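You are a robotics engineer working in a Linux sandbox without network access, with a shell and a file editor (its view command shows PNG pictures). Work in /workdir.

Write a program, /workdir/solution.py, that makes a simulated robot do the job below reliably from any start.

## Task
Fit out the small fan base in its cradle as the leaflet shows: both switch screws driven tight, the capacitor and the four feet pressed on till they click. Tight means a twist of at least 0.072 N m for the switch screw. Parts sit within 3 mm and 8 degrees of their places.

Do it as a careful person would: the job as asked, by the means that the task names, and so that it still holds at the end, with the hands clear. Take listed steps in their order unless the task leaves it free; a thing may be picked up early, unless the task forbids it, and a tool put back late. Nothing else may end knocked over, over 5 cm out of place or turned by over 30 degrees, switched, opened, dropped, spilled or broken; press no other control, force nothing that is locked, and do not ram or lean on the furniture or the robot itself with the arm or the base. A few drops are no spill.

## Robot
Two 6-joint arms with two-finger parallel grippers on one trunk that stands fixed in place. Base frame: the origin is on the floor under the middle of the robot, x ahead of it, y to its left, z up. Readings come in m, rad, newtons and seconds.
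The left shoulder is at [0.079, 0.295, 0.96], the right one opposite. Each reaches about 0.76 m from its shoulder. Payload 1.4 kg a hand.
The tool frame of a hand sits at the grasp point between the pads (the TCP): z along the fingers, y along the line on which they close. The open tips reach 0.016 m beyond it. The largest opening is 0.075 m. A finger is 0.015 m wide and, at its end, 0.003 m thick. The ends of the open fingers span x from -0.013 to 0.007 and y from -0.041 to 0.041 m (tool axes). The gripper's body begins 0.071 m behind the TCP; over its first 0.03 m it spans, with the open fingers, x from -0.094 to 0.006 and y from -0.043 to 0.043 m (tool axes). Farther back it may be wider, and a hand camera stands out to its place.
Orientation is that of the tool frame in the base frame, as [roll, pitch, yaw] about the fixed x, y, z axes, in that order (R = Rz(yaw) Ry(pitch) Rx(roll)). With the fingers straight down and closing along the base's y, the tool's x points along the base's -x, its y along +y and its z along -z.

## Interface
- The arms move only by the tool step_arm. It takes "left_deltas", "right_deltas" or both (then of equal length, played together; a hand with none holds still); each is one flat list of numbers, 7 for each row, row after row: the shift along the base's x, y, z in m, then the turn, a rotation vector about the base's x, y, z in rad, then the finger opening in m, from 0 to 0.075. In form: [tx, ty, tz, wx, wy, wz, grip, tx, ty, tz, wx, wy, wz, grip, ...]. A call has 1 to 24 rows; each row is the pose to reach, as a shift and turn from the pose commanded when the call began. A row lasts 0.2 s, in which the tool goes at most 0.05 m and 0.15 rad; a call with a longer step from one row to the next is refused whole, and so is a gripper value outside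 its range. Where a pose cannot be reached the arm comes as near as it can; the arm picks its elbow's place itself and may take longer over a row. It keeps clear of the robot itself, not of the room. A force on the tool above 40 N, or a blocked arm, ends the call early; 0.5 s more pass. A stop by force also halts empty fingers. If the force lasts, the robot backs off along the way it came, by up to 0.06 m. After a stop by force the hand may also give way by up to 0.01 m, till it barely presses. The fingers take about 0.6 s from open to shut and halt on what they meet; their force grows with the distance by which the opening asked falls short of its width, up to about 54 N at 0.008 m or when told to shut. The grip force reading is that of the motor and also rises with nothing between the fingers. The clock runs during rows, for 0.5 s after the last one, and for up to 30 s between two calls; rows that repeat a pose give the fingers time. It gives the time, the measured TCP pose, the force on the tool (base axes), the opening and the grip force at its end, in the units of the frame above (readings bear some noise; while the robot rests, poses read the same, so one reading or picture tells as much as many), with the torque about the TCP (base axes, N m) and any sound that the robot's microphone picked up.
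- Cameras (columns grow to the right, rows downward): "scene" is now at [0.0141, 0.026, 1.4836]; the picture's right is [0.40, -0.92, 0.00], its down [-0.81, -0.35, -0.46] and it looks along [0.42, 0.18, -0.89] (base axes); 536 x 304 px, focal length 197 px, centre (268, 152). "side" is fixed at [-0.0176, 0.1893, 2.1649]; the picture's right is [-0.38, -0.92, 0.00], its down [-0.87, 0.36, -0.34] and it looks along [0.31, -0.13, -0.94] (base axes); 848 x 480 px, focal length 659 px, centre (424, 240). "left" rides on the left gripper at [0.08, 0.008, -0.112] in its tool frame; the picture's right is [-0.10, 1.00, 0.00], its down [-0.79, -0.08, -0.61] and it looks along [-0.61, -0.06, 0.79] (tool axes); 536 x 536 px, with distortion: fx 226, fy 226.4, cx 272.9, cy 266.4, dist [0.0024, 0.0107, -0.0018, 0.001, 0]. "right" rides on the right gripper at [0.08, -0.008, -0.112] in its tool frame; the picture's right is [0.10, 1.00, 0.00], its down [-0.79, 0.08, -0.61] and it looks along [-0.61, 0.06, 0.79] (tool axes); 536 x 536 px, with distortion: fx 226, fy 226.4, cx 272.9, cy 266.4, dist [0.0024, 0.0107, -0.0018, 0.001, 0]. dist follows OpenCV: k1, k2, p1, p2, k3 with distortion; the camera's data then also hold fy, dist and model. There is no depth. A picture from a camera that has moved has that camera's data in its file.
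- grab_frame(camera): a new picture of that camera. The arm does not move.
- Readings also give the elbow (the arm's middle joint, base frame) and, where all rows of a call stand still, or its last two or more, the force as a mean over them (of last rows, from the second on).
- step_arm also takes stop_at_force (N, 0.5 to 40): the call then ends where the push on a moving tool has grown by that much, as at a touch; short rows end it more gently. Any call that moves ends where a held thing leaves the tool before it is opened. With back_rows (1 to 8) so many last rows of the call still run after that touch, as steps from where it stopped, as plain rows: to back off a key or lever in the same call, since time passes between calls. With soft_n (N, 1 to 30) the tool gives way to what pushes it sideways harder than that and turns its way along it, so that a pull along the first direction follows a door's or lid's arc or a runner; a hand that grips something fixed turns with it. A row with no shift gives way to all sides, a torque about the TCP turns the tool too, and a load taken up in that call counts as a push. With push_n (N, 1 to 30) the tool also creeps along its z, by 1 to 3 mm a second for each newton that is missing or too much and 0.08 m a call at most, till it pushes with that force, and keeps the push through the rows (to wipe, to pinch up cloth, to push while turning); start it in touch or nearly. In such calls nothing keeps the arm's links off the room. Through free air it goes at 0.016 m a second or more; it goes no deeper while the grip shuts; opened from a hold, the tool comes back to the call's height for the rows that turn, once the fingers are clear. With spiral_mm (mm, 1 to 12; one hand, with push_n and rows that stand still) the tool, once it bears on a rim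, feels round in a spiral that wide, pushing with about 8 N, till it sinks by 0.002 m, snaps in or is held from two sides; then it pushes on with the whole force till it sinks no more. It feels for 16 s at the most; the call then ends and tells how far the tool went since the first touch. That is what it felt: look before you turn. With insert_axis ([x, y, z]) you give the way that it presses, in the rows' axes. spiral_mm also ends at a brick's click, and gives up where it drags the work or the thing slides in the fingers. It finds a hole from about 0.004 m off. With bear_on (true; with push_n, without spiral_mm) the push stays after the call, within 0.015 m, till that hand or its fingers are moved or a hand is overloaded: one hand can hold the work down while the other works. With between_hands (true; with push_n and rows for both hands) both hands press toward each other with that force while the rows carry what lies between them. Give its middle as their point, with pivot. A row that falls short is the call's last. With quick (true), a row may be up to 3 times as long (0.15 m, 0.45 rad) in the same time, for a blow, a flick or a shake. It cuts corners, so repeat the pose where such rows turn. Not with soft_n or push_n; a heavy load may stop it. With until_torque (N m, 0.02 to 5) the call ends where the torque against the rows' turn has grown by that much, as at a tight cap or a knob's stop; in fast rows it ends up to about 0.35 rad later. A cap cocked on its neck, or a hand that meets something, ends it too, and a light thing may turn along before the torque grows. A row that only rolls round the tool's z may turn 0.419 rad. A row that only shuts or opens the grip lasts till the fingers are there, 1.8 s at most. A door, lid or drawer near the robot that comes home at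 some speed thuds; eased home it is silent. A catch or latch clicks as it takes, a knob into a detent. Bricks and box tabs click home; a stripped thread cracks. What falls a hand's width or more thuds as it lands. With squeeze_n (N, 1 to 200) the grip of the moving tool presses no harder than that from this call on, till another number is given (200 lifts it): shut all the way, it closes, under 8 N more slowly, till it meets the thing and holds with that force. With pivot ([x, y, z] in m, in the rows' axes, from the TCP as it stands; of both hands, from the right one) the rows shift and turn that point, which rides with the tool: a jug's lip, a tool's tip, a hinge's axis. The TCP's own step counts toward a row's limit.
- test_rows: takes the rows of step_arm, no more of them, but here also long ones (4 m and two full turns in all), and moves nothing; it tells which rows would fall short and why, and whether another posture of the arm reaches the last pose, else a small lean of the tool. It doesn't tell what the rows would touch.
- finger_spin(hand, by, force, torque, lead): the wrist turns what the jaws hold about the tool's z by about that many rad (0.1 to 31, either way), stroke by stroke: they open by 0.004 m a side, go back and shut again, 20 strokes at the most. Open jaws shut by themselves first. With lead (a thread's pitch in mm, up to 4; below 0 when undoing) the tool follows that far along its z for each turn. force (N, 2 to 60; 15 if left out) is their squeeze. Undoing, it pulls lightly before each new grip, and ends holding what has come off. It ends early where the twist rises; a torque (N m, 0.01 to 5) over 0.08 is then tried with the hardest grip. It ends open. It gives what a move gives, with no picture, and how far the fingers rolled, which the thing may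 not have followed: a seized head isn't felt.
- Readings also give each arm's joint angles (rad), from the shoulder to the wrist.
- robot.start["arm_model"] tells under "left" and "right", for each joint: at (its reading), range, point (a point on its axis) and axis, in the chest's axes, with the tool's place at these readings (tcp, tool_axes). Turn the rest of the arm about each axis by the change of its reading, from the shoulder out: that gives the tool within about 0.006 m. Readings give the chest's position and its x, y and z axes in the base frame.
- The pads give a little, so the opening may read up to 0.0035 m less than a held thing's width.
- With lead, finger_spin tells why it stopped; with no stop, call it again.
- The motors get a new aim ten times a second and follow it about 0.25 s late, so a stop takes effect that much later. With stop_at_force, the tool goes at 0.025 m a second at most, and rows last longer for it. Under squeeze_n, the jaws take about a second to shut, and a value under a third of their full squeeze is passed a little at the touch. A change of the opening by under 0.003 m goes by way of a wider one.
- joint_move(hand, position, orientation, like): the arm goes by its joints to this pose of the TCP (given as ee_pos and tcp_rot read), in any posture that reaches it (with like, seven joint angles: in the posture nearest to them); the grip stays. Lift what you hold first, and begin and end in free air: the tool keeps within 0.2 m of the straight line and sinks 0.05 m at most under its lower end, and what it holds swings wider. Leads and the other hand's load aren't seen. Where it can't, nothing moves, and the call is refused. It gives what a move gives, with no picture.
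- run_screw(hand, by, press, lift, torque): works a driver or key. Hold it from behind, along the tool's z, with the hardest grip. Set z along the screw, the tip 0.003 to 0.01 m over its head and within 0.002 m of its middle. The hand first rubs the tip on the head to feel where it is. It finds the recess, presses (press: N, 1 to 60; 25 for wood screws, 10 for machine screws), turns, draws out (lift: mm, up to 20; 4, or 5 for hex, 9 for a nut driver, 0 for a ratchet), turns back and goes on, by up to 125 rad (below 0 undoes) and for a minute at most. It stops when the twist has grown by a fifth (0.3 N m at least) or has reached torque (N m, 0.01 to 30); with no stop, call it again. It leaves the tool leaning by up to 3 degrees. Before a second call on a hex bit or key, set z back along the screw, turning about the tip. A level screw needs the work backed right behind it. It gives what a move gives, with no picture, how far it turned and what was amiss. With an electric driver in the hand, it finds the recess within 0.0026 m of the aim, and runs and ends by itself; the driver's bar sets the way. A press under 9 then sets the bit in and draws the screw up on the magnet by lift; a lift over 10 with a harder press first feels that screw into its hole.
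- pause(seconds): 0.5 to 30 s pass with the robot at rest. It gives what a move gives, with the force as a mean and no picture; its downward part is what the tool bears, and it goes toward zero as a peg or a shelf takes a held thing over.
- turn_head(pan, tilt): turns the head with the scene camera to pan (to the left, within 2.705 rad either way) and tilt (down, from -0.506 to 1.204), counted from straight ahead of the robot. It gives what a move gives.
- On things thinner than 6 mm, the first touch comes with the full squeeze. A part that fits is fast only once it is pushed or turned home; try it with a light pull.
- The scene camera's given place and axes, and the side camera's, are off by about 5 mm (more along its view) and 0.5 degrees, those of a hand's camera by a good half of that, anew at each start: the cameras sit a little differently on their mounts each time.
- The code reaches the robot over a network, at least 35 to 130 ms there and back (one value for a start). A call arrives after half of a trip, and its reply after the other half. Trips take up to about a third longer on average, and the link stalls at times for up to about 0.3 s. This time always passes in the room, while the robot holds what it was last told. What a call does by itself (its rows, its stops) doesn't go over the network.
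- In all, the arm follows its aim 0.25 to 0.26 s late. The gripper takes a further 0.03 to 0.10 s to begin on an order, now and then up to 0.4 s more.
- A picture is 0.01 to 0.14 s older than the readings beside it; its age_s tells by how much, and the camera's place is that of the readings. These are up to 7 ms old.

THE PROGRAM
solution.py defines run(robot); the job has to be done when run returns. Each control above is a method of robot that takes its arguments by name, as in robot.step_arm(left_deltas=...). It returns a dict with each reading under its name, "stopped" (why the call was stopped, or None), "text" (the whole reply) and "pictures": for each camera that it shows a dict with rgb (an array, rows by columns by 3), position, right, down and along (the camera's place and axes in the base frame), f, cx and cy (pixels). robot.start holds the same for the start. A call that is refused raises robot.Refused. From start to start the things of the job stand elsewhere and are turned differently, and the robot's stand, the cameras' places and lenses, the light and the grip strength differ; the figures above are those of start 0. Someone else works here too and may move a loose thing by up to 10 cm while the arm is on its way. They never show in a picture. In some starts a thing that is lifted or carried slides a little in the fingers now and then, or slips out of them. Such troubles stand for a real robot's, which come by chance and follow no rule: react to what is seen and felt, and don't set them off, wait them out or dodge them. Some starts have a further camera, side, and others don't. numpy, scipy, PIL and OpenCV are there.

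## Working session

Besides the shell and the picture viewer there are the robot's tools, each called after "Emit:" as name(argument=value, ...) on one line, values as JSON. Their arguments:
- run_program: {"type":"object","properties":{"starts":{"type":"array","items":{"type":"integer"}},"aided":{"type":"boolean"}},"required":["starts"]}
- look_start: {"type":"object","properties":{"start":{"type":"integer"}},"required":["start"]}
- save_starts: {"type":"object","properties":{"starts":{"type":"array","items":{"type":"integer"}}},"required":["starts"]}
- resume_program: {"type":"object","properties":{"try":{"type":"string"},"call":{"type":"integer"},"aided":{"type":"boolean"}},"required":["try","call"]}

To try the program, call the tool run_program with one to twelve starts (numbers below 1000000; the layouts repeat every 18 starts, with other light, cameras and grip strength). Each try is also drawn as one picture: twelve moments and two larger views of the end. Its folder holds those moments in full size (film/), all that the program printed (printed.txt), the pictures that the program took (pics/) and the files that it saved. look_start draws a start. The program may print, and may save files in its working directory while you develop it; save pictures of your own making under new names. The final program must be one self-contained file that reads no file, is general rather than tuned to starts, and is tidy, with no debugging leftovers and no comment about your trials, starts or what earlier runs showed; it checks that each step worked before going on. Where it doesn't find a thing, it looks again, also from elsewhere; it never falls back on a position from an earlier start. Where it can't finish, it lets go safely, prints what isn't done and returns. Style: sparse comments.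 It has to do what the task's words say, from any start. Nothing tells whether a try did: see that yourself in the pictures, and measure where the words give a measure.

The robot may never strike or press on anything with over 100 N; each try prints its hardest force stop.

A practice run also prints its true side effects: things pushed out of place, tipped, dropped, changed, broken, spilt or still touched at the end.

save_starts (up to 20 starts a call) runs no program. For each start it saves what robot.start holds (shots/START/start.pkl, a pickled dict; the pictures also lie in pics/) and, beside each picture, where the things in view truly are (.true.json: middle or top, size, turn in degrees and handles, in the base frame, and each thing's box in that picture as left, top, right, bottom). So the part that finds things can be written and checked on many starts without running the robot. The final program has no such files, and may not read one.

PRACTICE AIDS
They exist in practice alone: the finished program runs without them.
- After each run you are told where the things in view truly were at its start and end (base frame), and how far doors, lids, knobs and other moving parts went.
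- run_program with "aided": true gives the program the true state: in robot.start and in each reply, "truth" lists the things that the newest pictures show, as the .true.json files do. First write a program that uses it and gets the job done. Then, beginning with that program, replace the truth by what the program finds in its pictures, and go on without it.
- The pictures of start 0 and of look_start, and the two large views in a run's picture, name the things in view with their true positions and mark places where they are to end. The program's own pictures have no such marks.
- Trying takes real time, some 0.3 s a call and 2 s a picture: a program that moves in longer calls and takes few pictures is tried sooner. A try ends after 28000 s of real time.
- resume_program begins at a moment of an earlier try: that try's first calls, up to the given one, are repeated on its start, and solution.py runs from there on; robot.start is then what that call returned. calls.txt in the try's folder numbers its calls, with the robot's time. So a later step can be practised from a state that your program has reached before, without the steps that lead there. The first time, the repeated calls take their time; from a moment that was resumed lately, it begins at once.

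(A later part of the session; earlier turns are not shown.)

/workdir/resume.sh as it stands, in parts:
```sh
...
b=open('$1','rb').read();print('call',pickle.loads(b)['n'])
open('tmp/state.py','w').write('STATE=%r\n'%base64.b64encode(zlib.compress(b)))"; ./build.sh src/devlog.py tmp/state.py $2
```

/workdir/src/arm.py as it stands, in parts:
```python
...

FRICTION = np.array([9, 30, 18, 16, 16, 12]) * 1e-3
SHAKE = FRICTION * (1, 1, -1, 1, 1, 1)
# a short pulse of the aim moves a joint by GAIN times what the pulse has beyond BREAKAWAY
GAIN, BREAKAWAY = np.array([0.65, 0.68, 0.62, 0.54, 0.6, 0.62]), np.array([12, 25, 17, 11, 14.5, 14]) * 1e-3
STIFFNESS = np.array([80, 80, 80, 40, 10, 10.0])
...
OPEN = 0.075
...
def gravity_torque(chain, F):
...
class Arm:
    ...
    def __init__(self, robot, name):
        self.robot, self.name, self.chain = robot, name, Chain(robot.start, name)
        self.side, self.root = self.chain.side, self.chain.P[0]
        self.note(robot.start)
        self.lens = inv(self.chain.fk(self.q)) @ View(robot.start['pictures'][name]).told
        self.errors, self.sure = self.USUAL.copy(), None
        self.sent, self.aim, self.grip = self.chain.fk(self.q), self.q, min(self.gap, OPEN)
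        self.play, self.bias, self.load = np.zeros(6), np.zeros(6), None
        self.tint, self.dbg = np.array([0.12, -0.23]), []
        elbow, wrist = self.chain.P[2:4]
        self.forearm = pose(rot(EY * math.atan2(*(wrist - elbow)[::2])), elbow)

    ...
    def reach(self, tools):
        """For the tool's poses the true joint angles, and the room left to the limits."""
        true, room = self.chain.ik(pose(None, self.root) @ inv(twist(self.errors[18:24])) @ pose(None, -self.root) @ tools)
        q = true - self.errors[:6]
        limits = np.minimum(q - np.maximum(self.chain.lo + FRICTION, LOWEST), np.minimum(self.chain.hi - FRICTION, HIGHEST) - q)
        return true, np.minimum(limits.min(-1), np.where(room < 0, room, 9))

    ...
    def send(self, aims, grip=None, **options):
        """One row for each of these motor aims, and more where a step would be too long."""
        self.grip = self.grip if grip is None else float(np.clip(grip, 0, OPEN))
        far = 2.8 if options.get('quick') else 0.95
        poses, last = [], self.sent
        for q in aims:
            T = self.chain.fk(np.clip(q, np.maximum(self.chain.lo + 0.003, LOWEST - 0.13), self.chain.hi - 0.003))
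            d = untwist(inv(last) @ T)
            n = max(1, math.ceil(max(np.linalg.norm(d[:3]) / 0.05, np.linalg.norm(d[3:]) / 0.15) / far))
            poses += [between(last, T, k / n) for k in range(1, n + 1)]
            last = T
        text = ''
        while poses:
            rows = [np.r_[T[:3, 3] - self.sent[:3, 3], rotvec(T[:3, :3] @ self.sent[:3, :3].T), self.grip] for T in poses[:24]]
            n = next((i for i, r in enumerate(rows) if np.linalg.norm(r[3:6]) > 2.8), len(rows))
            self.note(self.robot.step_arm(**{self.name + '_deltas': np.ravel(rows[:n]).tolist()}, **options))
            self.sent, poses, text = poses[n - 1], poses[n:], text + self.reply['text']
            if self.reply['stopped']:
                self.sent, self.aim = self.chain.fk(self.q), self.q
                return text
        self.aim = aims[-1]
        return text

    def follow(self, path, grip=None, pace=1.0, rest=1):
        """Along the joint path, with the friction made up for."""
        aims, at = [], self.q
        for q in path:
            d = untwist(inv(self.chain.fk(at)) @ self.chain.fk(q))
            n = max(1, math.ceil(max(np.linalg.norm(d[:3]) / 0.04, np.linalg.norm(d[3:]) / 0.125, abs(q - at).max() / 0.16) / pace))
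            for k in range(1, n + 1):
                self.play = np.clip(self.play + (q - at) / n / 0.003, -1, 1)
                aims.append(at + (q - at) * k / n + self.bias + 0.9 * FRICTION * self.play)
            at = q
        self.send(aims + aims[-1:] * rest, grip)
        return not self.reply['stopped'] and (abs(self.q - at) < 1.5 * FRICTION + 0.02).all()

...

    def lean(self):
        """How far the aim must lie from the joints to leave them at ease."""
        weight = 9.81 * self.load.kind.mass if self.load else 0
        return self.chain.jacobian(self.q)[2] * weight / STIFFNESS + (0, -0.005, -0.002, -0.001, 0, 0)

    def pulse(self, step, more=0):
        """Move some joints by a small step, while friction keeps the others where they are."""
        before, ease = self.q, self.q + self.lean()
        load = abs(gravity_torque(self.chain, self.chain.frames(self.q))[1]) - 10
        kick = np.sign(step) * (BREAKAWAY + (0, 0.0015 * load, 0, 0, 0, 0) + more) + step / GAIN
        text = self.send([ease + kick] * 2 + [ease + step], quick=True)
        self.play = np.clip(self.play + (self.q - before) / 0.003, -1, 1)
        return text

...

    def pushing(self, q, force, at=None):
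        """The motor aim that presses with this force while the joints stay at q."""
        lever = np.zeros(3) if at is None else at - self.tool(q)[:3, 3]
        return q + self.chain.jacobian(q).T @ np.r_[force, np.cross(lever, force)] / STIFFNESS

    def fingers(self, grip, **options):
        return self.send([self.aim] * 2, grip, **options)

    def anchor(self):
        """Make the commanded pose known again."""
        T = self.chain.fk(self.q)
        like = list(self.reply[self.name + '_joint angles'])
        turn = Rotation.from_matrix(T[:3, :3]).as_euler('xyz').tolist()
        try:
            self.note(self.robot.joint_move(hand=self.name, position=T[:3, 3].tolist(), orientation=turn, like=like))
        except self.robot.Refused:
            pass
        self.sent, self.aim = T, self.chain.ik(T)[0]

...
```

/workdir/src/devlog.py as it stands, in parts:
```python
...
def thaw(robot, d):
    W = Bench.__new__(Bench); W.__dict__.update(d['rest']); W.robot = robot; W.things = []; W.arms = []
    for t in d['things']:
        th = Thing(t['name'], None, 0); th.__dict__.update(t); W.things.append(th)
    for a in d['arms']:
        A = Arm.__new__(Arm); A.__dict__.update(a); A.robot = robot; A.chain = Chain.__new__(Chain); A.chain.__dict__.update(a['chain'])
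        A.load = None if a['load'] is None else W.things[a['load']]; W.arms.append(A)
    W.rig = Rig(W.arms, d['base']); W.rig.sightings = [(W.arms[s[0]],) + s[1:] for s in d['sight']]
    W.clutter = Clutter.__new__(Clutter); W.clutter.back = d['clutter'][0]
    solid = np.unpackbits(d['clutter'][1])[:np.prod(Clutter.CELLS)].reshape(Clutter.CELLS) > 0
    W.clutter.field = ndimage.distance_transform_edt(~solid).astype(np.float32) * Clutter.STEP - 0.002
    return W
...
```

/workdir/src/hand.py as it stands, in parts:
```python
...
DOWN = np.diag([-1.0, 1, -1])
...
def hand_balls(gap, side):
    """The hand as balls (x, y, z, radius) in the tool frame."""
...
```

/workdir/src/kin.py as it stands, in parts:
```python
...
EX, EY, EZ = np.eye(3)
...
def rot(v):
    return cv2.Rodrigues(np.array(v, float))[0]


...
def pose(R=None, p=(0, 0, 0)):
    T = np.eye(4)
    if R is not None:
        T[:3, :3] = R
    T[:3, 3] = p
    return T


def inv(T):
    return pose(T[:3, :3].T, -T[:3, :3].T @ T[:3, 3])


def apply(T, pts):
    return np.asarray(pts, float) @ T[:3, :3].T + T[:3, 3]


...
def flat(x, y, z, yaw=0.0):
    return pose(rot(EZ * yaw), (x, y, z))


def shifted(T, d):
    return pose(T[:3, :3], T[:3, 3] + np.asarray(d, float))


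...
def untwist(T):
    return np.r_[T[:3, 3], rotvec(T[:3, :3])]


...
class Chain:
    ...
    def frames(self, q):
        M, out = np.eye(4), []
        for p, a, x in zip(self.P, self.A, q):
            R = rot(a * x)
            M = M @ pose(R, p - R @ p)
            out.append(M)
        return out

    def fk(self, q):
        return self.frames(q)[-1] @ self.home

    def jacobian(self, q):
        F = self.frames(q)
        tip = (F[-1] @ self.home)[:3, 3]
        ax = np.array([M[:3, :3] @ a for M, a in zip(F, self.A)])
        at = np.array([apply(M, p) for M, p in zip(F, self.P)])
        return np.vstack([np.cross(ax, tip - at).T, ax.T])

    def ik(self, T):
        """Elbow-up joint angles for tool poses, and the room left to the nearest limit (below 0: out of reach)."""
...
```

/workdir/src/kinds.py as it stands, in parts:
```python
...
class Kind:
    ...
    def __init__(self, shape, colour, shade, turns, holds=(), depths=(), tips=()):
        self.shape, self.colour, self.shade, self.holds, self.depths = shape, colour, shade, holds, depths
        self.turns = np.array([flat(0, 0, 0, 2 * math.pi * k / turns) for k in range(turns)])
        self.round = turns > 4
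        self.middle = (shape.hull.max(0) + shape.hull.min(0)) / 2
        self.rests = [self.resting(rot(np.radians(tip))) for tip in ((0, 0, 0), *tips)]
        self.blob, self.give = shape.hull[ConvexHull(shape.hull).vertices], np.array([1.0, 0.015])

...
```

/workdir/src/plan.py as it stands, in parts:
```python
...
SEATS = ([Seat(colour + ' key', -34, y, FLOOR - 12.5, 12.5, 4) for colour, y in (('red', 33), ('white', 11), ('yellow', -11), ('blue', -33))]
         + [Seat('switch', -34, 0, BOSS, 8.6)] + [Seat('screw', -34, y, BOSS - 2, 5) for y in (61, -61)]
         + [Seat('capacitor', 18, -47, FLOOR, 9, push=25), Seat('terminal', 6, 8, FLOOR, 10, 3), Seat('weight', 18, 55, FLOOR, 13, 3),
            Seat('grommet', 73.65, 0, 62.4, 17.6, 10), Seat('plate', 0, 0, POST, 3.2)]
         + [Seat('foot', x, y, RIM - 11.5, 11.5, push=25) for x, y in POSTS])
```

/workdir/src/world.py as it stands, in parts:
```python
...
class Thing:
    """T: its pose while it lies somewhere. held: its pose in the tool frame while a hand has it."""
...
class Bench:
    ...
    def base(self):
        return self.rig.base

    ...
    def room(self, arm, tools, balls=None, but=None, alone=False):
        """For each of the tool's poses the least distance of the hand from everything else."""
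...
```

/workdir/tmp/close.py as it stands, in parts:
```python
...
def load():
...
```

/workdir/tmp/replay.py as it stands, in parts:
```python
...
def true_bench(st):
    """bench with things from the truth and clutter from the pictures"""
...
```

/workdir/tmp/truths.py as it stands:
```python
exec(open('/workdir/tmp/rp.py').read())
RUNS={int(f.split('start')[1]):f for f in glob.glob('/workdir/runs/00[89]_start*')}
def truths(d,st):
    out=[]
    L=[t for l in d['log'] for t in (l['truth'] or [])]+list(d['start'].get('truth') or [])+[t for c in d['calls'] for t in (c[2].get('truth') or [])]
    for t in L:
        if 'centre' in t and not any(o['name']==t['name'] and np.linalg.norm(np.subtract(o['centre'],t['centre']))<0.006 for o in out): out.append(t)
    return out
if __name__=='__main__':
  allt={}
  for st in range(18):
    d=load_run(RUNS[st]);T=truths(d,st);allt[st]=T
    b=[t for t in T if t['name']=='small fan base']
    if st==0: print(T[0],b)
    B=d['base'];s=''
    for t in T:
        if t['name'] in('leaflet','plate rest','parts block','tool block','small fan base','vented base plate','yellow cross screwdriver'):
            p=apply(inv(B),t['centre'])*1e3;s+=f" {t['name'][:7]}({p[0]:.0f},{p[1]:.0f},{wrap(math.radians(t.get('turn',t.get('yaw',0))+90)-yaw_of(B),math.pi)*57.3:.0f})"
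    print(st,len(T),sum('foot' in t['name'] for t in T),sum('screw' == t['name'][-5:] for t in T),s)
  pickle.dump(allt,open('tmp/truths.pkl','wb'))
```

Emit:
run_program(starts=[0,1,20,21], aided=true)

```text
start 0: the program ran to its end; ended at 218 s after 160 calls; force stops 0; side effects: none; picture: runs/016_start0/film.png
truly, at the start (base frame, m): red piano key middle [0.424, 0.286, 0.753], turned 80.0 degrees; white piano key middle [0.444, 0.33, 0.753], turned -173.0 degrees; yellow piano key middle [0.444, -0.005, 0.753], turned 131.0 degrees; blue piano key middle [0.397, 0.219, 0.753], turned 142.0 degrees; piano switch middle [0.426, 0.114, 0.751], turned -80.0 degrees; ballast weight middle [0.42, -0.194, 0.749], turned -70.0 degrees; terminal block middle [0.381, -0.06, 0.747], turned 44.0 degrees; cord grommet middle [0.408, 0.442, 0.748], turned 180.0 degrees; vented base plate middle [0.572, 0.422, 0.758], turned -69.0 degrees; switch screw middle [0.695, 0.029, 0.748], turned -19.0 degrees; switch screw middle [0.642, 0.002, 0.748], turned -19.0 degrees; run capacitor middle [0.36, 0.036, 0.753], turned -83.0 degrees; push-in foot middle [0.652, -0.081, 0.752], turned 26.0 degrees; push-in foot middle [0.405, -0.139, 0.752], turned 92.0 degrees; push-in foot middle [0.445, -0.14, 0.752], turned 106.0 degrees; push-in foot middle [0.45, -0.088, 0.752], turned 71.0 degrees
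truly, at the end (base frame, m): red piano key middle [0.424, 0.286, 0.753], turned 80.0 degrees; white piano key middle [0.444, 0.33, 0.753], turned -173.0 degrees; yellow piano key middle [0.444, -0.005, 0.753], turned 131.0 degrees; blue piano key middle [0.397, 0.219, 0.753], turned 142.0 degrees; piano switch middle [0.426, 0.114, 0.751], turned -80.0 degrees; ballast weight middle [0.42, -0.194, 0.749], turned -70.0 degrees; terminal block middle [0.381, -0.06, 0.747], turned 44.0 degrees; cord grommet middle [0.408, 0.442, 0.748], turned 180.0 degrees; vented base plate middle [0.572, 0.422, 0.758], turned -69.0 degrees; switch screw middle [0.695, 0.029, 0.748], turned -19.0 degrees; switch screw middle [0.642, 0.002, 0.748], turned -19.0 degrees; run capacitor middle [0.36, 0.036, 0.753], turned -83.0 degrees; push-in foot middle [0.652, -0.081, 0.752], turned 26.0 degrees; push-in foot middle [0.405, -0.139, 0.752], turned 92.0 degrees; push-in foot middle [0.445, -0.14, 0.752], turned 106.0 degrees; push-in foot middle [0.45, -0.088, 0.752], turned 71.0 degrees
calls 160 pics 0 t 217.6 cpu 2 MB 97

start 1: the program ran to its end; ended at 220 s after 166 calls; force stops 0; side effects: none; picture: runs/016_start1/film.png
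truly, at the start (base frame, m): red piano key middle [0.413, 0.35, 0.753], turned 64.0 degrees; white piano key middle [0.422, 0.197, 0.753], turned 118.0 degrees; yellow piano key middle [0.571, 0.272, 0.753], turned -116.0 degrees; blue piano key middle [0.363, 0.134, 0.753], turned -63.0 degrees; piano switch middle [0.394, 0.075, 0.751], turned -174.0 degrees; ballast weight middle [0.379, -0.046, 0.749], turned -136.0 degrees; terminal block middle [0.522, -0.189, 0.747], turned 178.0 degrees; cord grommet middle [0.661, 0.269, 0.748], turned 14.0 degrees; vented base plate middle [0.546, 0.43, 0.757], turned 102.0 degrees; switch screw middle [0.432, -0.037, 0.748], turned -21.0 degrees; switch screw middle [0.357, -0.161, 0.748], turned -177.0 degrees; run capacitor middle [0.651, -0.05, 0.753], turned -106.0 degrees; push-in foot middle [0.376, 0.289, 0.752], turned 122.0 degrees; push-in foot middle [0.425, -0.131, 0.752], turned 118.0 degrees; push-in foot middle [0.433, -0.201, 0.752], turned 71.0 degrees; push-in foot middle [0.453, 0.018, 0.752], turned -120.0 degrees
truly, at the end (base frame, m): red piano key middle [0.413, 0.35, 0.753], turned 64.0 degrees; white piano key middle [0.422, 0.197, 0.753], turned 118.0 degrees; yellow piano key middle [0.571, 0.272, 0.753], turned -116.0 degrees; blue piano key middle [0.363, 0.134, 0.753], turned -63.0 degrees; piano switch middle [0.394, 0.075, 0.751], turned -174.0 degrees; ballast weight middle [0.379, -0.046, 0.749], turned -136.0 degrees; terminal block middle [0.522, -0.189, 0.747], turned 178.0 degrees; cord grommet middle [0.661, 0.269, 0.748], turned 14.0 degrees; vented base plate middle [0.546, 0.43, 0.757], turned 102.0 degrees; switch screw middle [0.432, -0.037, 0.748], turned -21.0 degrees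; switch screw middle [0.357, -0.161, 0.748], turned -177.0 degrees; run capacitor middle [0.651, -0.05, 0.753], turned -106.0 degrees; push-in foot middle [0.376, 0.289, 0.752], turned 122.0 degrees; push-in foot middle [0.425, -0.131, 0.752], turned 118.0 degrees; push-in foot middle [0.433, -0.201, 0.752], turned 71.0 degrees; push-in foot middle [0.453, 0.018, 0.752], turned -120.0 degrees
calls 166 pics 0 t 219.8 cpu 2 MB 97

start 20: the program ran to its end; ended at 222 s after 156 calls; force stops 0; side effects: none; picture: runs/016_start20/film.png
truly, at the start (base frame, m): red piano key middle [0.333, 0.214, 0.753], turned 179.0 degrees; white piano key middle [0.138, 0.537, 0.753], turned -44.0 degrees; yellow piano key middle [0.176, 0.432, 0.753], turned 179.0 degrees; blue piano key middle [0.303, 0.35, 0.753], turned 175.0 degrees; piano switch middle [0.402, 0.262, 0.751], turned -45.0 degrees; ballast weight middle [0.609, 0.367, 0.749], turned -165.0 degrees; terminal block middle [0.559, 0.103, 0.747], turned 112.0 degrees; cord grommet middle [0.309, 0.486, 0.748], turned 149.0 degrees; vented base plate middle [0.248, 0.639, 0.757], turned 67.0 degrees; switch screw middle [0.421, 0.134, 0.748], turned 177.0 degrees; run capacitor middle [0.506, 0.179, 0.753], turned -127.0 degrees; push-in foot middle [0.534, 0.509, 0.752], turned -157.0 degrees; push-in foot middle [0.481, 0.568, 0.752], turned -120.0 degrees; push-in foot middle [0.655, 0.331, 0.752], turned -86.0 degrees; push-in foot middle [0.488, 0.098, 0.752], turned 150.0 degrees; small fan base middle [0.442, 0.428, 0.787], turned -45.0 degrees
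truly, at the end (base frame, m): red piano key middle [0.333, 0.214, 0.753], turned 179.0 degrees; white piano key middle [0.138, 0.537, 0.753], turned -44.0 degrees; yellow piano key middle [0.176, 0.432, 0.753], turned 179.0 degrees; blue piano key middle [0.303, 0.35, 0.753], turned 175.0 degrees; piano switch middle [0.402, 0.262, 0.751], turned -45.0 degrees; ballast weight middle [0.609, 0.367, 0.749], turned -165.0 degrees; terminal block middle [0.559, 0.103, 0.747], turned 112.0 degrees; cord grommet middle [0.309, 0.486, 0.748], turned 149.0 degrees; vented base plate middle [0.248, 0.639, 0.757], turned 67.0 degrees; switch screw middle [0.421, 0.134, 0.748], turned 177.0 degrees; run capacitor middle [0.506, 0.179, 0.753], turned -127.0 degrees; push-in foot middle [0.534, 0.509, 0.752], turned -157.0 degrees; push-in foot middle [0.481, 0.568, 0.752], turned -120.0 degrees; push-in foot middle [0.655, 0.331, 0.752], turned -86.0 degrees; push-in foot middle [0.488, 0.098, 0.752], turned 150.0 degrees; yellow cross screwdriver middle [0.713, 0.275, 0.811], turned -47.0 degrees
calls 156 pics 0 t 221.9 cpu 2 MB 97

start 21: the program ran to its end; ended at 190 s after 134 calls; force stops 0; side effects: none; picture: runs/016_start21/film.png
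truly, at the start (base frame, m): red piano key middle [0.298, 0.251, 0.753], turned 95.0 degrees; white piano key middle [0.307, 0.197, 0.753], turned -82.0 degrees; yellow piano key middle [0.325, -0.027, 0.753], turned -177.0 degrees; blue piano key middle [0.32, 0.146, 0.753], turned 89.0 degrees; piano switch middle [0.392, 0.007, 0.751], turned -81.0 degrees; ballast weight middle [0.599, -0.039, 0.749], turned -23.0 degrees; terminal block middle [0.38, -0.174, 0.747], turned 23.0 degrees; cord grommet middle [0.317, 0.407, 0.748], turned -38.0 degrees; vented base plate middle [0.493, 0.448, 0.755], turned 123.0 degrees; switch screw middle [0.324, -0.189, 0.748], turned 158.0 degrees; switch screw middle [0.542, -0.041, 0.748], turned -126.0 degrees; run capacitor middle [0.333, -0.114, 0.753], turned -46.0 degrees; push-in foot middle [0.607, -0.105, 0.752], turned -174.0 degrees; push-in foot middle [0.318, 0.039, 0.752], turned -156.0 degrees; push-in foot middle [0.468, -0.194, 0.752], turned 149.0 degrees; small fan base middle [0.515, 0.14, 0.787], turned -90.0 degrees
truly, at the end (base frame, m): red piano key middle [0.298, 0.251, 0.753], turned 95.0 degrees; white piano key middle [0.307, 0.197, 0.753], turned -82.0 degrees; yellow piano key middle [0.325, -0.027, 0.753], turned -177.0 degrees; blue piano key middle [0.32, 0.146, 0.753], turned 89.0 degrees; piano switch middle [0.392, 0.007, 0.751], turned -81.0 degrees; ballast weight middle [0.599, -0.039, 0.749], turned -23.0 degrees; terminal block middle [0.38, -0.174, 0.747], turned 23.0 degrees; cord grommet middle [0.317, 0.407, 0.748], turned -38.0 degrees; vented base plate middle [0.493, 0.448, 0.755], turned 123.0 degrees; switch screw middle [0.324, -0.189, 0.748], turned 158.0 degrees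; switch screw middle [0.542, -0.041, 0.748], turned -126.0 degrees; run capacitor middle [0.333, -0.114, 0.753], turned -46.0 degrees; push-in foot middle [0.618, 0.076, 0.752], turned 57.0 degrees; push-in foot middle [0.607, -0.105, 0.752], turned -174.0 degrees; push-in foot middle [0.318, 0.039, 0.752], turned -156.0 degrees; push-in foot middle [0.468, -0.194, 0.752], turned 149.0 degrees
calls 134 pics 0 t 189.5 cpu 1 MB 97
```

```bash
cd /workdir; cat > tmp/a12.py <<'E'
import pickle,glob,sys,numpy as np
np.set_printoptions(precision=1,suppress=True,linewidth=200)
D=[d for f in sorted(glob.glob('runs/%s_*/data.pkl'%sys.argv[1])) for d in pickle.load(open(f,'rb'))]
for lo,hi in ((0,0.7),(0.7,0.85),(0.85,1.1),(1.1,3)):
    S=[d for d in D if lo<d[1][2]<hi]
    print('q2',lo,'ff',np.mean([d[4] for d in S],0)*1e3,np.std([d[4] for d in S],0)*1e3)
    print('  G n',[len(d[2]) for d in S if not d[0]])
    print('  I n',[len(d[2]) for d in S if d[0]])
    print('  after',np.array([np.linalg.norm(d[6][:2]) for d in S if d[0]])*1e3,'z',np.array([d[6][2] for d in S if d[0]])*1e3)
A=np.array([x[0] for d in D for x in d[2]])*1e3;B=np.array([x[1] for d in D for x in d[2]])*1e3
for j in range(6):
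    print(j,[(int(m.sum()),round(A[m,j].mean(),1),round(B[m,j].mean(),1),round(B[m,j].std(),1)) for lo,hi in ((-99,-7),(-7,-1e-6),(-1e-6,1e-6),(1e-6,7),(7,99)) for m in [(A[:,j]>lo)&(A[:,j]<hi)] if m.any()].__repr__().replace('np.float64',''))
E
python tmp/a12.py 016; grep -h -A12 EXC runs/016*/log.txt | head -20
```

```text
q2 0 ff nan nan
  G n []
  I n []
  after [] z []
q2 0.7 ff [-1.3 -0.2  6. ] [1.2 2.  4.3]
  G n [5, 12, 12, 3, 9, 6, 2, 6, 3]
  I n [2, 1, 7, 3, 6, 12, 4, 10, 3, 10, 6, 3, 4, 6, 4]
  after [0.2 0.  0.4 0.2 1.8 1.8 0.3 0.5 0.3 0.2 0.3 0.4 0.6 0.4 0.1] z [ 1.1  3.3  1.7  1.4 -1.5 -2.   1.6  1.7  3.1  1.7  2.9  2.   3.6  2.3  1.2]
q2 0.85 ff [-1.7  0.2  2.2] [1.4 1.9 2.8]
  G n [3, 9, 7, 8, 6, 2, 12, 8, 7, 2, 5, 4, 1, 1]
  I n [3, 1, 4, 4, 3, 4, 10, 6, 3, 1, 4, 4, 3, 2, 2, 4, 2, 4, 2, 2, 4, 4, 6, 3, 5, 2, 4, 2, 1, 1, 5, 8]
  after [0.2 0.5 0.3 0.4 0.6 0.6 0.7 0.8 0.6 0.7 0.4 0.3 0.1 0.4 0.5 0.4 0.2 0.6 0.1 0.2 0.2 0.4 0.3 0.3 0.1 0.6 0.2 0.1 0.1 0.1 0.6 0.1] z [1.8 2.4 1.5 2.9 3.  2.5 3.5 0.9 2.3 2.7 3.4 1.7 2.2 1.4 1.6 2.7 1.3 2.8 2.1 2.5 3.1 2.2 1.3 1.5 3.1 2.5 3.  3.1 1.7 3.2 1.2 2.2]
q2 1.1 ff [-1.3 -0.1  0.5] [0.9 1.  1. ]
  G n [2, 2, 2, 3, 7, 3, 1, 0, 1, 1, 0, 1, 0]
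  I n [2, 4, 1, 3, 4, 2, 10, 1, 3, 3, 1, 6, 3, 2, 2, 4, 1, 4, 4, 2, 4, 3, 1, 4, 8]
  after [0.5 0.1 0.6 0.5 0.4 0.5 0.4 0.2 0.2 0.5 0.4 0.1 0.4 0.5 0.2 0.6 0.4 0.1 0.2 0.2 0.5 0.2 0.7 0.4 0.2] z [ 0.   0.7 -0.1  0.1 -1.5 -1.3 -1.4 -0.6 -0.3  2.3  1.5  2.   0.8 -0.   2.3  1.3  1.3  0.8  1.2 -1.2 -3.7  1.4  1.5 -1.7  0.9]
0 [(1, (-8.5), (-10.6), (0.0)), (19, (-4.2), (-4.3), (2.1)), (378, (0.0), (-0.0), (1.0)), (33, (4.3), (4.5), (1.8)), (1, (9.4), (10.9), (0.0))]
1 [(11, (-10.4), (-9.6), (3.2)), (1, (-5.5), (-3.6), (0.0)), (403, (0.0), (-0.3), (0.9)), (1, (6.9), (5.6), (0.0)), (16, (12.4), (10.4), (7.6))]
2 [(89, (-11.2), (-9.3), (9.9)), (81, (-5.0), (-5.1), (6.3)), (163, (0.0), (0.3), (2.2)), (44, (4.8), (9.3), (5.9)), (55, (12.1), (19.1), (9.3))]
3 [(61, (-14.4), (-17.8), (7.2)), (92, (-3.7), (-3.9), (3.6)), (107, (0.0), (-0.3), (1.4)), (147, (3.6), (2.2), (3.0)), (25, (8.9), (5.9), (5.2))]
4 [(18, (-9.1), (-10.7), (2.7)), (102, (-2.8), (-3.2), (2.4)), (190, (0.0), (0.0), (0.9)), (114, (2.9), (2.9), (2.8)), (8, (9.8), (12.0), (1.8))]
5 [(21, (-11.9), (-15.0), (6.4)), (50, (-3.0), (-3.4), (2.5)), (300, (0.0), (0.0), (0.8)), (47, (3.2), (3.7), (2.4)), (14, (14.6), (19.3), (6.0))]
numpy/_core/fromnumeric.py:3860: RuntimeWarning: Mean of empty slice.
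  return _methods._mean(a, axis=axis, dtype=dtype,
numpy/_core/_methods.py:144: RuntimeWarning: invalid value encountered in scalar divide
  ret = ret.dtype.type(ret / rcount)
numpy/_core/_methods.py:222: RuntimeWarning: Degrees of freedom <= 0 for slice
  ret = _var(a, axis=axis, dtype=dtype, out=out, ddof=ddof,
numpy/_core/_methods.py:180: RuntimeWarning: invalid value encountered in divide
  arrmean = um.true_divide(arrmean, div, out=arrmean,
numpy/_core/_methods.py:214: RuntimeWarning: invalid value encountered in scalar divide
  ret = ret.dtype.type(ret / rcount)
```

```bash
cd /workdir; cat tmp/replay.py tmp/tplan.py; ls tmp | tr '\n' ' '
```

```text
import os;os.environ['SRC']='kin shape see parts hand kinds arm world find plan'
__name__='x'
exec(open('/workdir/tmp/truths.py').read())
TR=pickle.load(open('tmp/truths.pkl','rb'))
SHORT={'ballast weight':'weight','cord grommet':'grommet','piano switch':'switch','push-in foot':'foot','run capacitor':'capacitor','switch screw':'screw','terminal block':'terminal','vented base plate':'plate','yellow cross screwdriver':'driver'}
def short(n): return SHORT.get(n,n.replace('piano ',''))
def true_base(st):
    t=[t for t in TR[st] if t['name']=='small fan base'][0];return flat(t['centre'][0],t['centre'][1],TABLE,math.radians(t['yaw']+90))
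def true_bench(st):
    """bench with things from the truth and clutter from the pictures"""
    d=load_run(RUNS[st]);W=bench_of(d);M=W.base@inv(true_base(st));views=[]
    F=pickle.load(open(f'tmp/found{st}.pkl','rb'))[0]
    for t in TR[st]:
        n=short(t['name'])
        if n in KINDS:
            k=KINDS[n];r={58:1,90:2,180:3,78:1}.get(t['tilt'],0);c=apply(M,t['centre'])
            th=Thing(n,flat(c[0],c[1],TABLE,math.radians(t['yaw']+90)+yaw_of(M))@k.rests[r],r);W.things.append(th)
    for n,r,T in F:
        if n in('driver','tool block','parts block') and not any(t.name==n for t in W.things): W.things.append(Thing(n,T,0))
    for l in d['log']:
        v=View(pic_of(d,l['call']));v.arm=W.arms[HANDS.index(l['arm'])];v.q,v.play,v.gap=l['q'],l['play'],l['gap'];v.beside=(flat(0,0,3),0.075);W.dress(v);views.append(v)
    W.clutter=Clutter(W.base,[(v,screened(W,v,True)) for v in views]);W.ceiling=TABLE
    W.front=min(apply(inv(W.base),t.at)[0] for t in W.things)
    return W
exec(open('/workdir/tmp/replay.py').read())
for st in map(int,sys.argv[1:]):
    t0=time.time();W=true_bench(st);txt=f'{st}:';
    cv2.imwrite(f'tmp/clut{st}.png',(255-((W.clutter.field<0).sum(2)*25).clip(0,255)).astype(np.uint8)[::-1,::-1])
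    for seat in SEATS:
        L=[t for t in W.things if t.name==seat.name and not t.fitted]
        if not L: txt+=f' NO {seat.name}';continue
        th=min(L,key=lambda t:np.linalg.norm(t.at-apply(W.base,seat.T[:3,3])));way=''
        for k in range(5):
            m=next_move(W,th,seat)
            if m is None: way+='FAIL'+str((np.hypot(*(th.at-W.arms[0].root)[:2])).round(2))+'/'+str((np.hypot(*(th.at-W.arms[1].root)[:2])).round(2));break
            tl=lambda T:round(math.degrees(math.acos(-T[2,2])))
            way+=f"{m.arm.name[0].upper()}{tl(m.take)}>{tl(m.put)}"+(f'd{m.drop*1e3:.0f}' if m.drop else '')+(f'({m.cost:.0f})' if m.cost>6 and k==0 else '')
            th.T=m.put@inv(th.kind.grips[0][m.grip]);th.rest=m.rest
            if m.rest is None: break
        th.T=W.base@seat.T;th.fitted=True;txt+=f' {seat.name[:3]}:{way}'
    print(txt,round(time.time()-t0),flush=True)
a.png a1.py a10.py a11.py a12.py a2.py a3.py a4.py a5.py a6.py a7.py a8.py a9.py b.png b7.py bp.py bviews.pkl c.png c2.py c3.py c4.py cal.py cal2.py calib.pkl calls.py close.py clut0.png clut1.png clut10.png clut11.png clut12.png clut13.png clut14.png clut15.png clut16.png clut17.png clut2.png clut3.png clut4.png clut5.png clut6.png clut7.png clut8.png clut9.png col.py crop.py dev.py e.py e2.py e3.py e4.py e5.py e6.py find0.pkl find1.pkl find10.pkl find11.pkl find12.pkl find13.pkl find14.pkl find15.pkl find16.pkl find17.pkl find2.pkl find3.pkl find4.pkl find5.pkl find6.pkl find7.pkl find8.pkl find9.pkl finger.pkl fitbase.py fitcradle.py fitfinger.py fitparts.py found0.pkl found1.pkl found10.pkl found11.pkl found12.pkl found13.pkl found14.pkl found15.pkl found16.pkl found17.pkl found2.pkl found3.pkl found4.pkl found5.pkl found6.pkl found7.pkl found8.pkl found9.pkl grid.py k.py kin0.py l.py lab.py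 lay2.py layouts.py mock.py p.png pegs.py plt.py replay.py rp.py sfind.py side0.png side1.png side2.png st.py state.py t.py t1.py t2.py t3.py t4.py tfind.py thard.py top.txt tplan.py truths.pkl truths.py twhy.py 
```

```bash
cd /workdir; cat > tmp/orb.py <<'E'
exec(open('/workdir/tmp/replay.py').read())
AZ=np.radians(np.arange(0,360,3));RZ=np.array([flat(0,0,0,a) for a in AZ])
def run_len(ok):
    if ok.all(): return 360
    k=np.argmin(ok);o=np.roll(ok,-k);best=c=0
    for x in o: c=c+1 if x else 0;best=max(best,c)
    return max(best-1,0)*3
def feas(W,a,T,G,q2,but=None):
    tools=T@RZ@G;q,room=a.reach(tools);ok=(room>0.02)&(q[:,2]>q2)
    if ok.any(): ok[ok]=W.room(a,tools[ok],hand_balls(23,a.side),but=but,alone=True)>0.003
    return ok
AL=(0,20,35,50,60,70,80,90,-90,-70,-50)
for st in map(int,sys.argv[1:]):
    W=true_bench(st);dr=[t for t in W.things if t.name=='driver']
    if not dr: print(st,'no driver');continue
    dr=dr[0];W.things.append(Thing('switch',W.base@SEATS[4].T,0))
    print(st,'base',(W.base[:2,3]*1e3).round(),'driver',(dr.T[:2,3]*1e3).round())
    for a in W.arms:
        s=''
        for al in AL:
            best=None
            for h in (0.085,0.12):
                G=pose(rot(-EY*math.radians(al))@DOWN,(0,0,h));D=pose(None,dr.T[:3,3])
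                sw=[run_len(feas(W,a,W.base@flat(-0.034,y,0.062),G,0.6)) for y in (0.061,-0.061)]
                tk=(feas(W,a,D,G,0.5,dr)&feas(W,a,shifted(D,EZ*0.05),G,0.5,dr)).any()
                c=(min(sw)+sum(sw)/9+20*tk,'%d%s:%d/%d%s'%(al,'lh'[h>0.1],*sw,'T'*int(tk)),max(sw)+tk)
                best=max(best or c,c)
            if best[2]: s+=' '+best[1]
        print('   ',a.name[0],s)
E
python tmp/orb.py 0 2 3 5 6 7 9 10 12 14 16 17
```

```text
0 base [562. 143.] driver [ 666. -156.]
    l  0l:54/0 20l:198/117 35l:180/150 50l:168/153 60l:162/153 70l:156/153 80h:144/147 90h:129/96T -70l:18/15 -50l:30/21
    r  35l:0/24 50l:0/102T 60l:48/114T 70l:78/126T 80h:93/132T 90h:57/138T
2 no driver
3 base [525. 134.] driver [ 691. -145.]
    l  0l:240/33 20l:219/174 35l:189/168 50l:174/162 60l:165/159 70l:156/156 80h:51/144 90h:33/93 -70l:21/18 -50l:33/24
    r  35l:0/96 50l:48/126T 60l:84/132T 70l:102/138T 80h:114/138T 90h:66/135T -70l:0/6 -50l:0/9
5 base [613.  42.] driver [ 728. -270.]
    l  35l:108/0 50l:132/96 60l:138/111 70l:141/123 80h:141/129 90h:135/90 -70l:6/0 -50l:12/0
    r  35l:0/63 50l:45/111T 60l:81/123T 70l:99/129T 80h:111/135T 90h:78/138T -70l:0/3 -50l:0/3
6 base [514. 201.] driver [ 643. -105.]
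    l  0l:240/240 20l:222/222 35l:204/201 50l:186/183 60l:171/171T 70h:57/159T 80h:36/54T 90h:18/33T -70l:24/21 -50l:42/33
    r  50l:0/96T 60l:24/111T 70l:66/123T 80h:84/132T 90h:48/138T
7 base [605. 143.] driver [ 735. -129.]
    l  20l:117/0 35l:150/111 50l:153/132 60l:153/138 70l:153/141 80h:147/141 90h:132/96 -70l:12/9 -50l:21/12
    r  50l:0/69 60l:0/96T 70l:48/108T 80h:69/120T 90h:51/138T
9 no driver
10 base [624.  82.] driver [ 721. -217.]
    l  35l:108/30 50l:132/102 60l:138/117 70l:141/126 80h:141/132 90h:135/93 -70l:6/0 -50l:12/0
    r  50l:0/90T 60l:45/108T 70l:75/120T 80h:90/129T 90h:63/138T
12 base [522.  84.] driver [ 594. -148.]
    l  0l:81/0 20l:210/129 35l:183/153 50l:171/159 60l:165/153T 70l:156/153T 80h:69/147T 90h:42/90T -70l:18/15 -50l:30/24
    r  20l:0/63 35l:0/135T 50l:90/147T 60l:108/147T 70l:120/147T 80h:129/144T 90h:75/132T -70l:0/12T -50l:0/18T
14 base [451. 143.] driver [ 600. -154.]
    l  0l:240/240 20l:222/225 35l:204/207 50l:180/186 60h:63/168T 70h:36/63T 80h:21/36T 90h:0/21T -70l:33/24 -50l:51/42
    r  20l:0/93 35l:0/141T 50l:90/150T 60l:108/150T 70l:120/150T 80h:126/147T 90h:72/132T -70l:0/9T -50l:0/18T
16 base [528.  37.] driver [ 591. -284.]
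    l  0l:42/0 20l:186/0 35l:174/120 50l:168/138 60l:162/144 70l:156/144 80h:144/144 90h:129/84 -70l:18/9 -50l:27/15
    r  0l:0/6 20l:0/132T 35l:63/156T 50l:111/156T 60l:123/156T 70l:129/150T 80h:135/144T 90h:78/132T -70l:0/12T -50l:3/21T
17 base [561.  43.] driver [ 657. -275.]
    l  0l:18/0 20l:150/0 35l:162/99 50l:162/129 60l:159/135 70l:153/138 80h:147/141 90h:132/87 -70l:15/6 -50l:24/9
    r  35l:0/123T 50l:90/138T 60l:111/141T 70l:123/144T 80h:129/141T 90h:81/135T -70l:0/9T -50l:0/15T
```

```bash
cd /workdir; python - <<'E'
s=open('src/arm.py').read()
a=s.index("    def follow(self");b=s.index("    def lean(self")
s=s[:a]+'''    def friction(self, q):
        return FRICTION + (0, 0.0028 * (abs(gravity_torque(self.chain, self.chain.frames(q))[1]) - 10), 0, 0, 0, 0)

    def ease(self, q, force=(0, 0, 0), at=None):
        """The motor aim that leaves the joints at ease at q, while the tool presses with this force."""
        lever = np.zeros(3) if at is None else apply(pose(self.chain.fk(q)[:3, :3]), at)
        wrench = np.r_[force, np.cross(lever, force)] + (0, 0, 9.81 * self.load.kind.mass if self.load else 0, 0, 0, 0)
        return q + self.chain.jacobian(q).T @ wrench / STIFFNESS + SAG

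    def follow(self, path, grip=None, pace=1.0, force=(0, 0, 0), at=None, **options):
        """Along the joint path, with the friction made up for."""
        aims, last = [], self.q
        for q in path:
            d = untwist(inv(self.chain.fk(last)) @ self.chain.fk(q))
            n = max(1, math.ceil(max(np.linalg.norm(d[:3]) / 0.04, np.linalg.norm(d[3:]) / 0.125, abs(q - last).max() / 0.16) / pace))
            for k in range(1, n + 1):
                self.play = np.clip(self.play + (q - last) / n / 0.003, -1, 1)
                step = last + (q - last) * k / n
                aims.append(self.ease(step, force, at) + 0.9 * self.friction(step) * self.play * np.clip(abs(q - last) / 0.004, 0, 1))
            last = q
        self.send(aims + aims[-1:], grip, **options)
        return not self.reply['stopped'] and (abs(self.q - last) < 1.5 * FRICTION + 0.03).all()

    def shake(self, path, strength, force=(0, 0, 0), at=None):
        """Along the joint path while the motors rock to and fro, which frees the joints from their friction."""
        knots = np.linspace(0, len(strength) - 1, len(path))
        middle = [self.ease(np.array([np.interp(k, knots, column) for column in np.array(path).T]), force, at) for k in range(len(strength))]
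        rock = self.friction(self.q) * (1, 1, -1, 1, 1, 1)
        self.play = np.zeros(6)
        return self.send([q + rock * s * (-1) ** i for i, (q, s) in enumerate(zip(middle, strength)) for _ in (0, 1)] + middle[-1:], quick=True)

    def dip(self, depth, force=0.0, at=None):
        """Lower the tool by the shoulder alone, on an arc that the other joints' friction keeps exact."""
        ease, step = self.ease(self.q, -EZ * force, at), -depth / self.chain.jacobian(self.q)[2, 1]
        self.play[1] = np.sign(step)
        aim = ease + np.eye(6)[1] * (step + 1.1 * self.friction(self.q)[1] * np.sign(step))
        return self.send([(ease + aim) / 2, aim, aim])

'''+s[s.index("    def pulse(self"):]
a=s.index("        before, ease = self.q, self.q + self.lean()");b=s.index("        text = self.send([ease + kick]")
s=s[:a]+'''        before, ease = self.q, self.ease(self.q)
        kick = np.sign(step) * (BREAKAWAY + self.friction(self.q) - FRICTION + more) + step / GAIN
'''+s[b:]
a=s.index("    def pushing(self");b=s.index("    def fingers(self")
s=s[:a]+s[b:]
s=s.replace("return self.send([self.aim] * 2, grip, **options)","return self.send([self.ease(self.q)] * 2, grip, **options)")
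s=s.replace("FRICTION = np.array([9, 30, 18, 16, 16, 12]) * 1e-3\nSHAKE = FRICTION * (1, 1, -1, 1, 1, 1)\n","FRICTION, SAG = np.array([[9, 32, 18, 16, 16, 12], [0, -4, -4, 0.5, 0, 0]]) * 1e-3\n")
s=s.replace("np.array([12, 25, 17, 11, 14.5, 14])","np.array([12, 28, 16, 11, 14.5, 12.5])")
s=s.replace("self.play, self.bias, self.load = np.zeros(6), np.zeros(6), None","self.play, self.load = np.zeros(6), None")
s=s.replace("self.sent, self.aim, self.grip = self.chain.fk(self.q), self.q, min(self.gap, OPEN)","self.sent, self.grip = self.chain.fk(self.q), min(self.gap, OPEN)")
s=s.replace("""                self.sent, self.aim = self.chain.fk(self.q), self.q
                return text
        self.aim = aims[-1]
""","""                self.sent = self.chain.fk(self.q)
                break
""")
s=s.replace("self.sent, self.aim = T, self.chain.ik(T)[0]","self.sent = T")
open('src/arm.py','w').write(s)
s=open('src/kinds.py').read()
s=s.replace("self.round = turns > 4","self.round, self.mass = turns > 4, 0.0")
open('src/kinds.py','w').write(s)
s=open('src/devlog.py').read()
s=s.replace("A = Arm.__new__(Arm); A.__dict__.update(a);","A = Arm.__new__(Arm); A.__dict__.update(a); A.dbg = [];")
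open('src/devlog.py','w').write(s)
E
cat tmp/crop.py; grep -n "driver" runs/012_start2/log.txt | head -5 | cut -c1-250; ls runs/012_start14/pics | head -30 | tr '\n' ' '
```

```text
import sys,cv2,numpy as np
# usage: crop.py out scale file:x0,y0,x1,y1 ...   (coordinates in the picture turned by 180)
out=sys.argv[1];S=int(sys.argv[2]);T=[]
for a in sys.argv[3:]:
    f,b=a.split(':');x0,y0,x1,y1=map(int,b.split(','))
    im=cv2.imread(f)
    if im.shape[0]==536: im=im[::-1,::-1]
    c=im[y0:y1,x0:x1].astype(np.float32); c=np.clip(c*235/np.percentile(c,99.5),0,255).astype(np.uint8)
    k=S/max(c.shape[:2]);c=cv2.resize(c,None,fx=k,fy=k,interpolation=cv2.INTER_CUBIC)
    t=np.zeros((S,S,3),np.uint8);t[:c.shape[0],:c.shape[1]]=c[:S,:S];T.append(t)
n=int(np.ceil(np.sqrt(len(T))))
while len(T)%n: T.append(T[0]*0)
cv2.imwrite(out,np.vstack([np.hstack(T[i:i+n]) for i in range(0,len(T),n)]))
1:38 72s search [('yellow key', 0, 7.6), ('foot', 0, 7.4), ('tool block', 0, 6.2), ('screw', 0, 5.3), ('screw', 0, 4.6), ('grommet', 0, 1.2), ('driver', 0, 0.7), ('plate', 0, 0.3)] missing []
2:38 72s search [('yellow key', 0, 7.6), ('foot', 0, 7.4), ('tool block', 0, 6.2), ('screw', 0, 5.3), ('screw', 0, 4.6), ('grommet', 0, 1.2), ('driver', 0, 0.7), ('plate', 0, 0.3)] missing []
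3:39 78s search [('yellow key', 0, 7.6), ('foot', 0, 7.4), ('tool block', 0, 6.2), ('screw', 0, 5.3), ('screw', 0, 4.6), ('grommet', 0, 1.2), ('driver', 0, 0.7), ('plate', 0, 0.3)] missing []
4:41 83s search [('yellow key', 0, 7.6), ('screw', 0, 5.3), ('screw', 0, 4.6), ('grommet', 0, 1.2), ('driver', 0, 1.0), ('plate', 0, 0.3)] missing []
5:43 88s search [('screw', 0, 5.3), ('screw', 0, 4.6), ('grommet', 0, 2.1), ('driver', 0, 1.0)] missing ['plate']
000_left.json 000_left.png 000_right.json 000_right.png 000_scene.json 000_scene.png 000_side.json 000_side.png 007_scene.json 007_scene.png 009_left.json 009_left.png 012_left.json 012_left.png 015_left.json 015_left.png 017_left.json 017_left.png 020_left.json 020_left.png 022_left.json 022_left.png 027_left.json 027_left.png 029_left.json 029_left.png 032_left.json 032_left.png 042_right.json 042_right.png 
```

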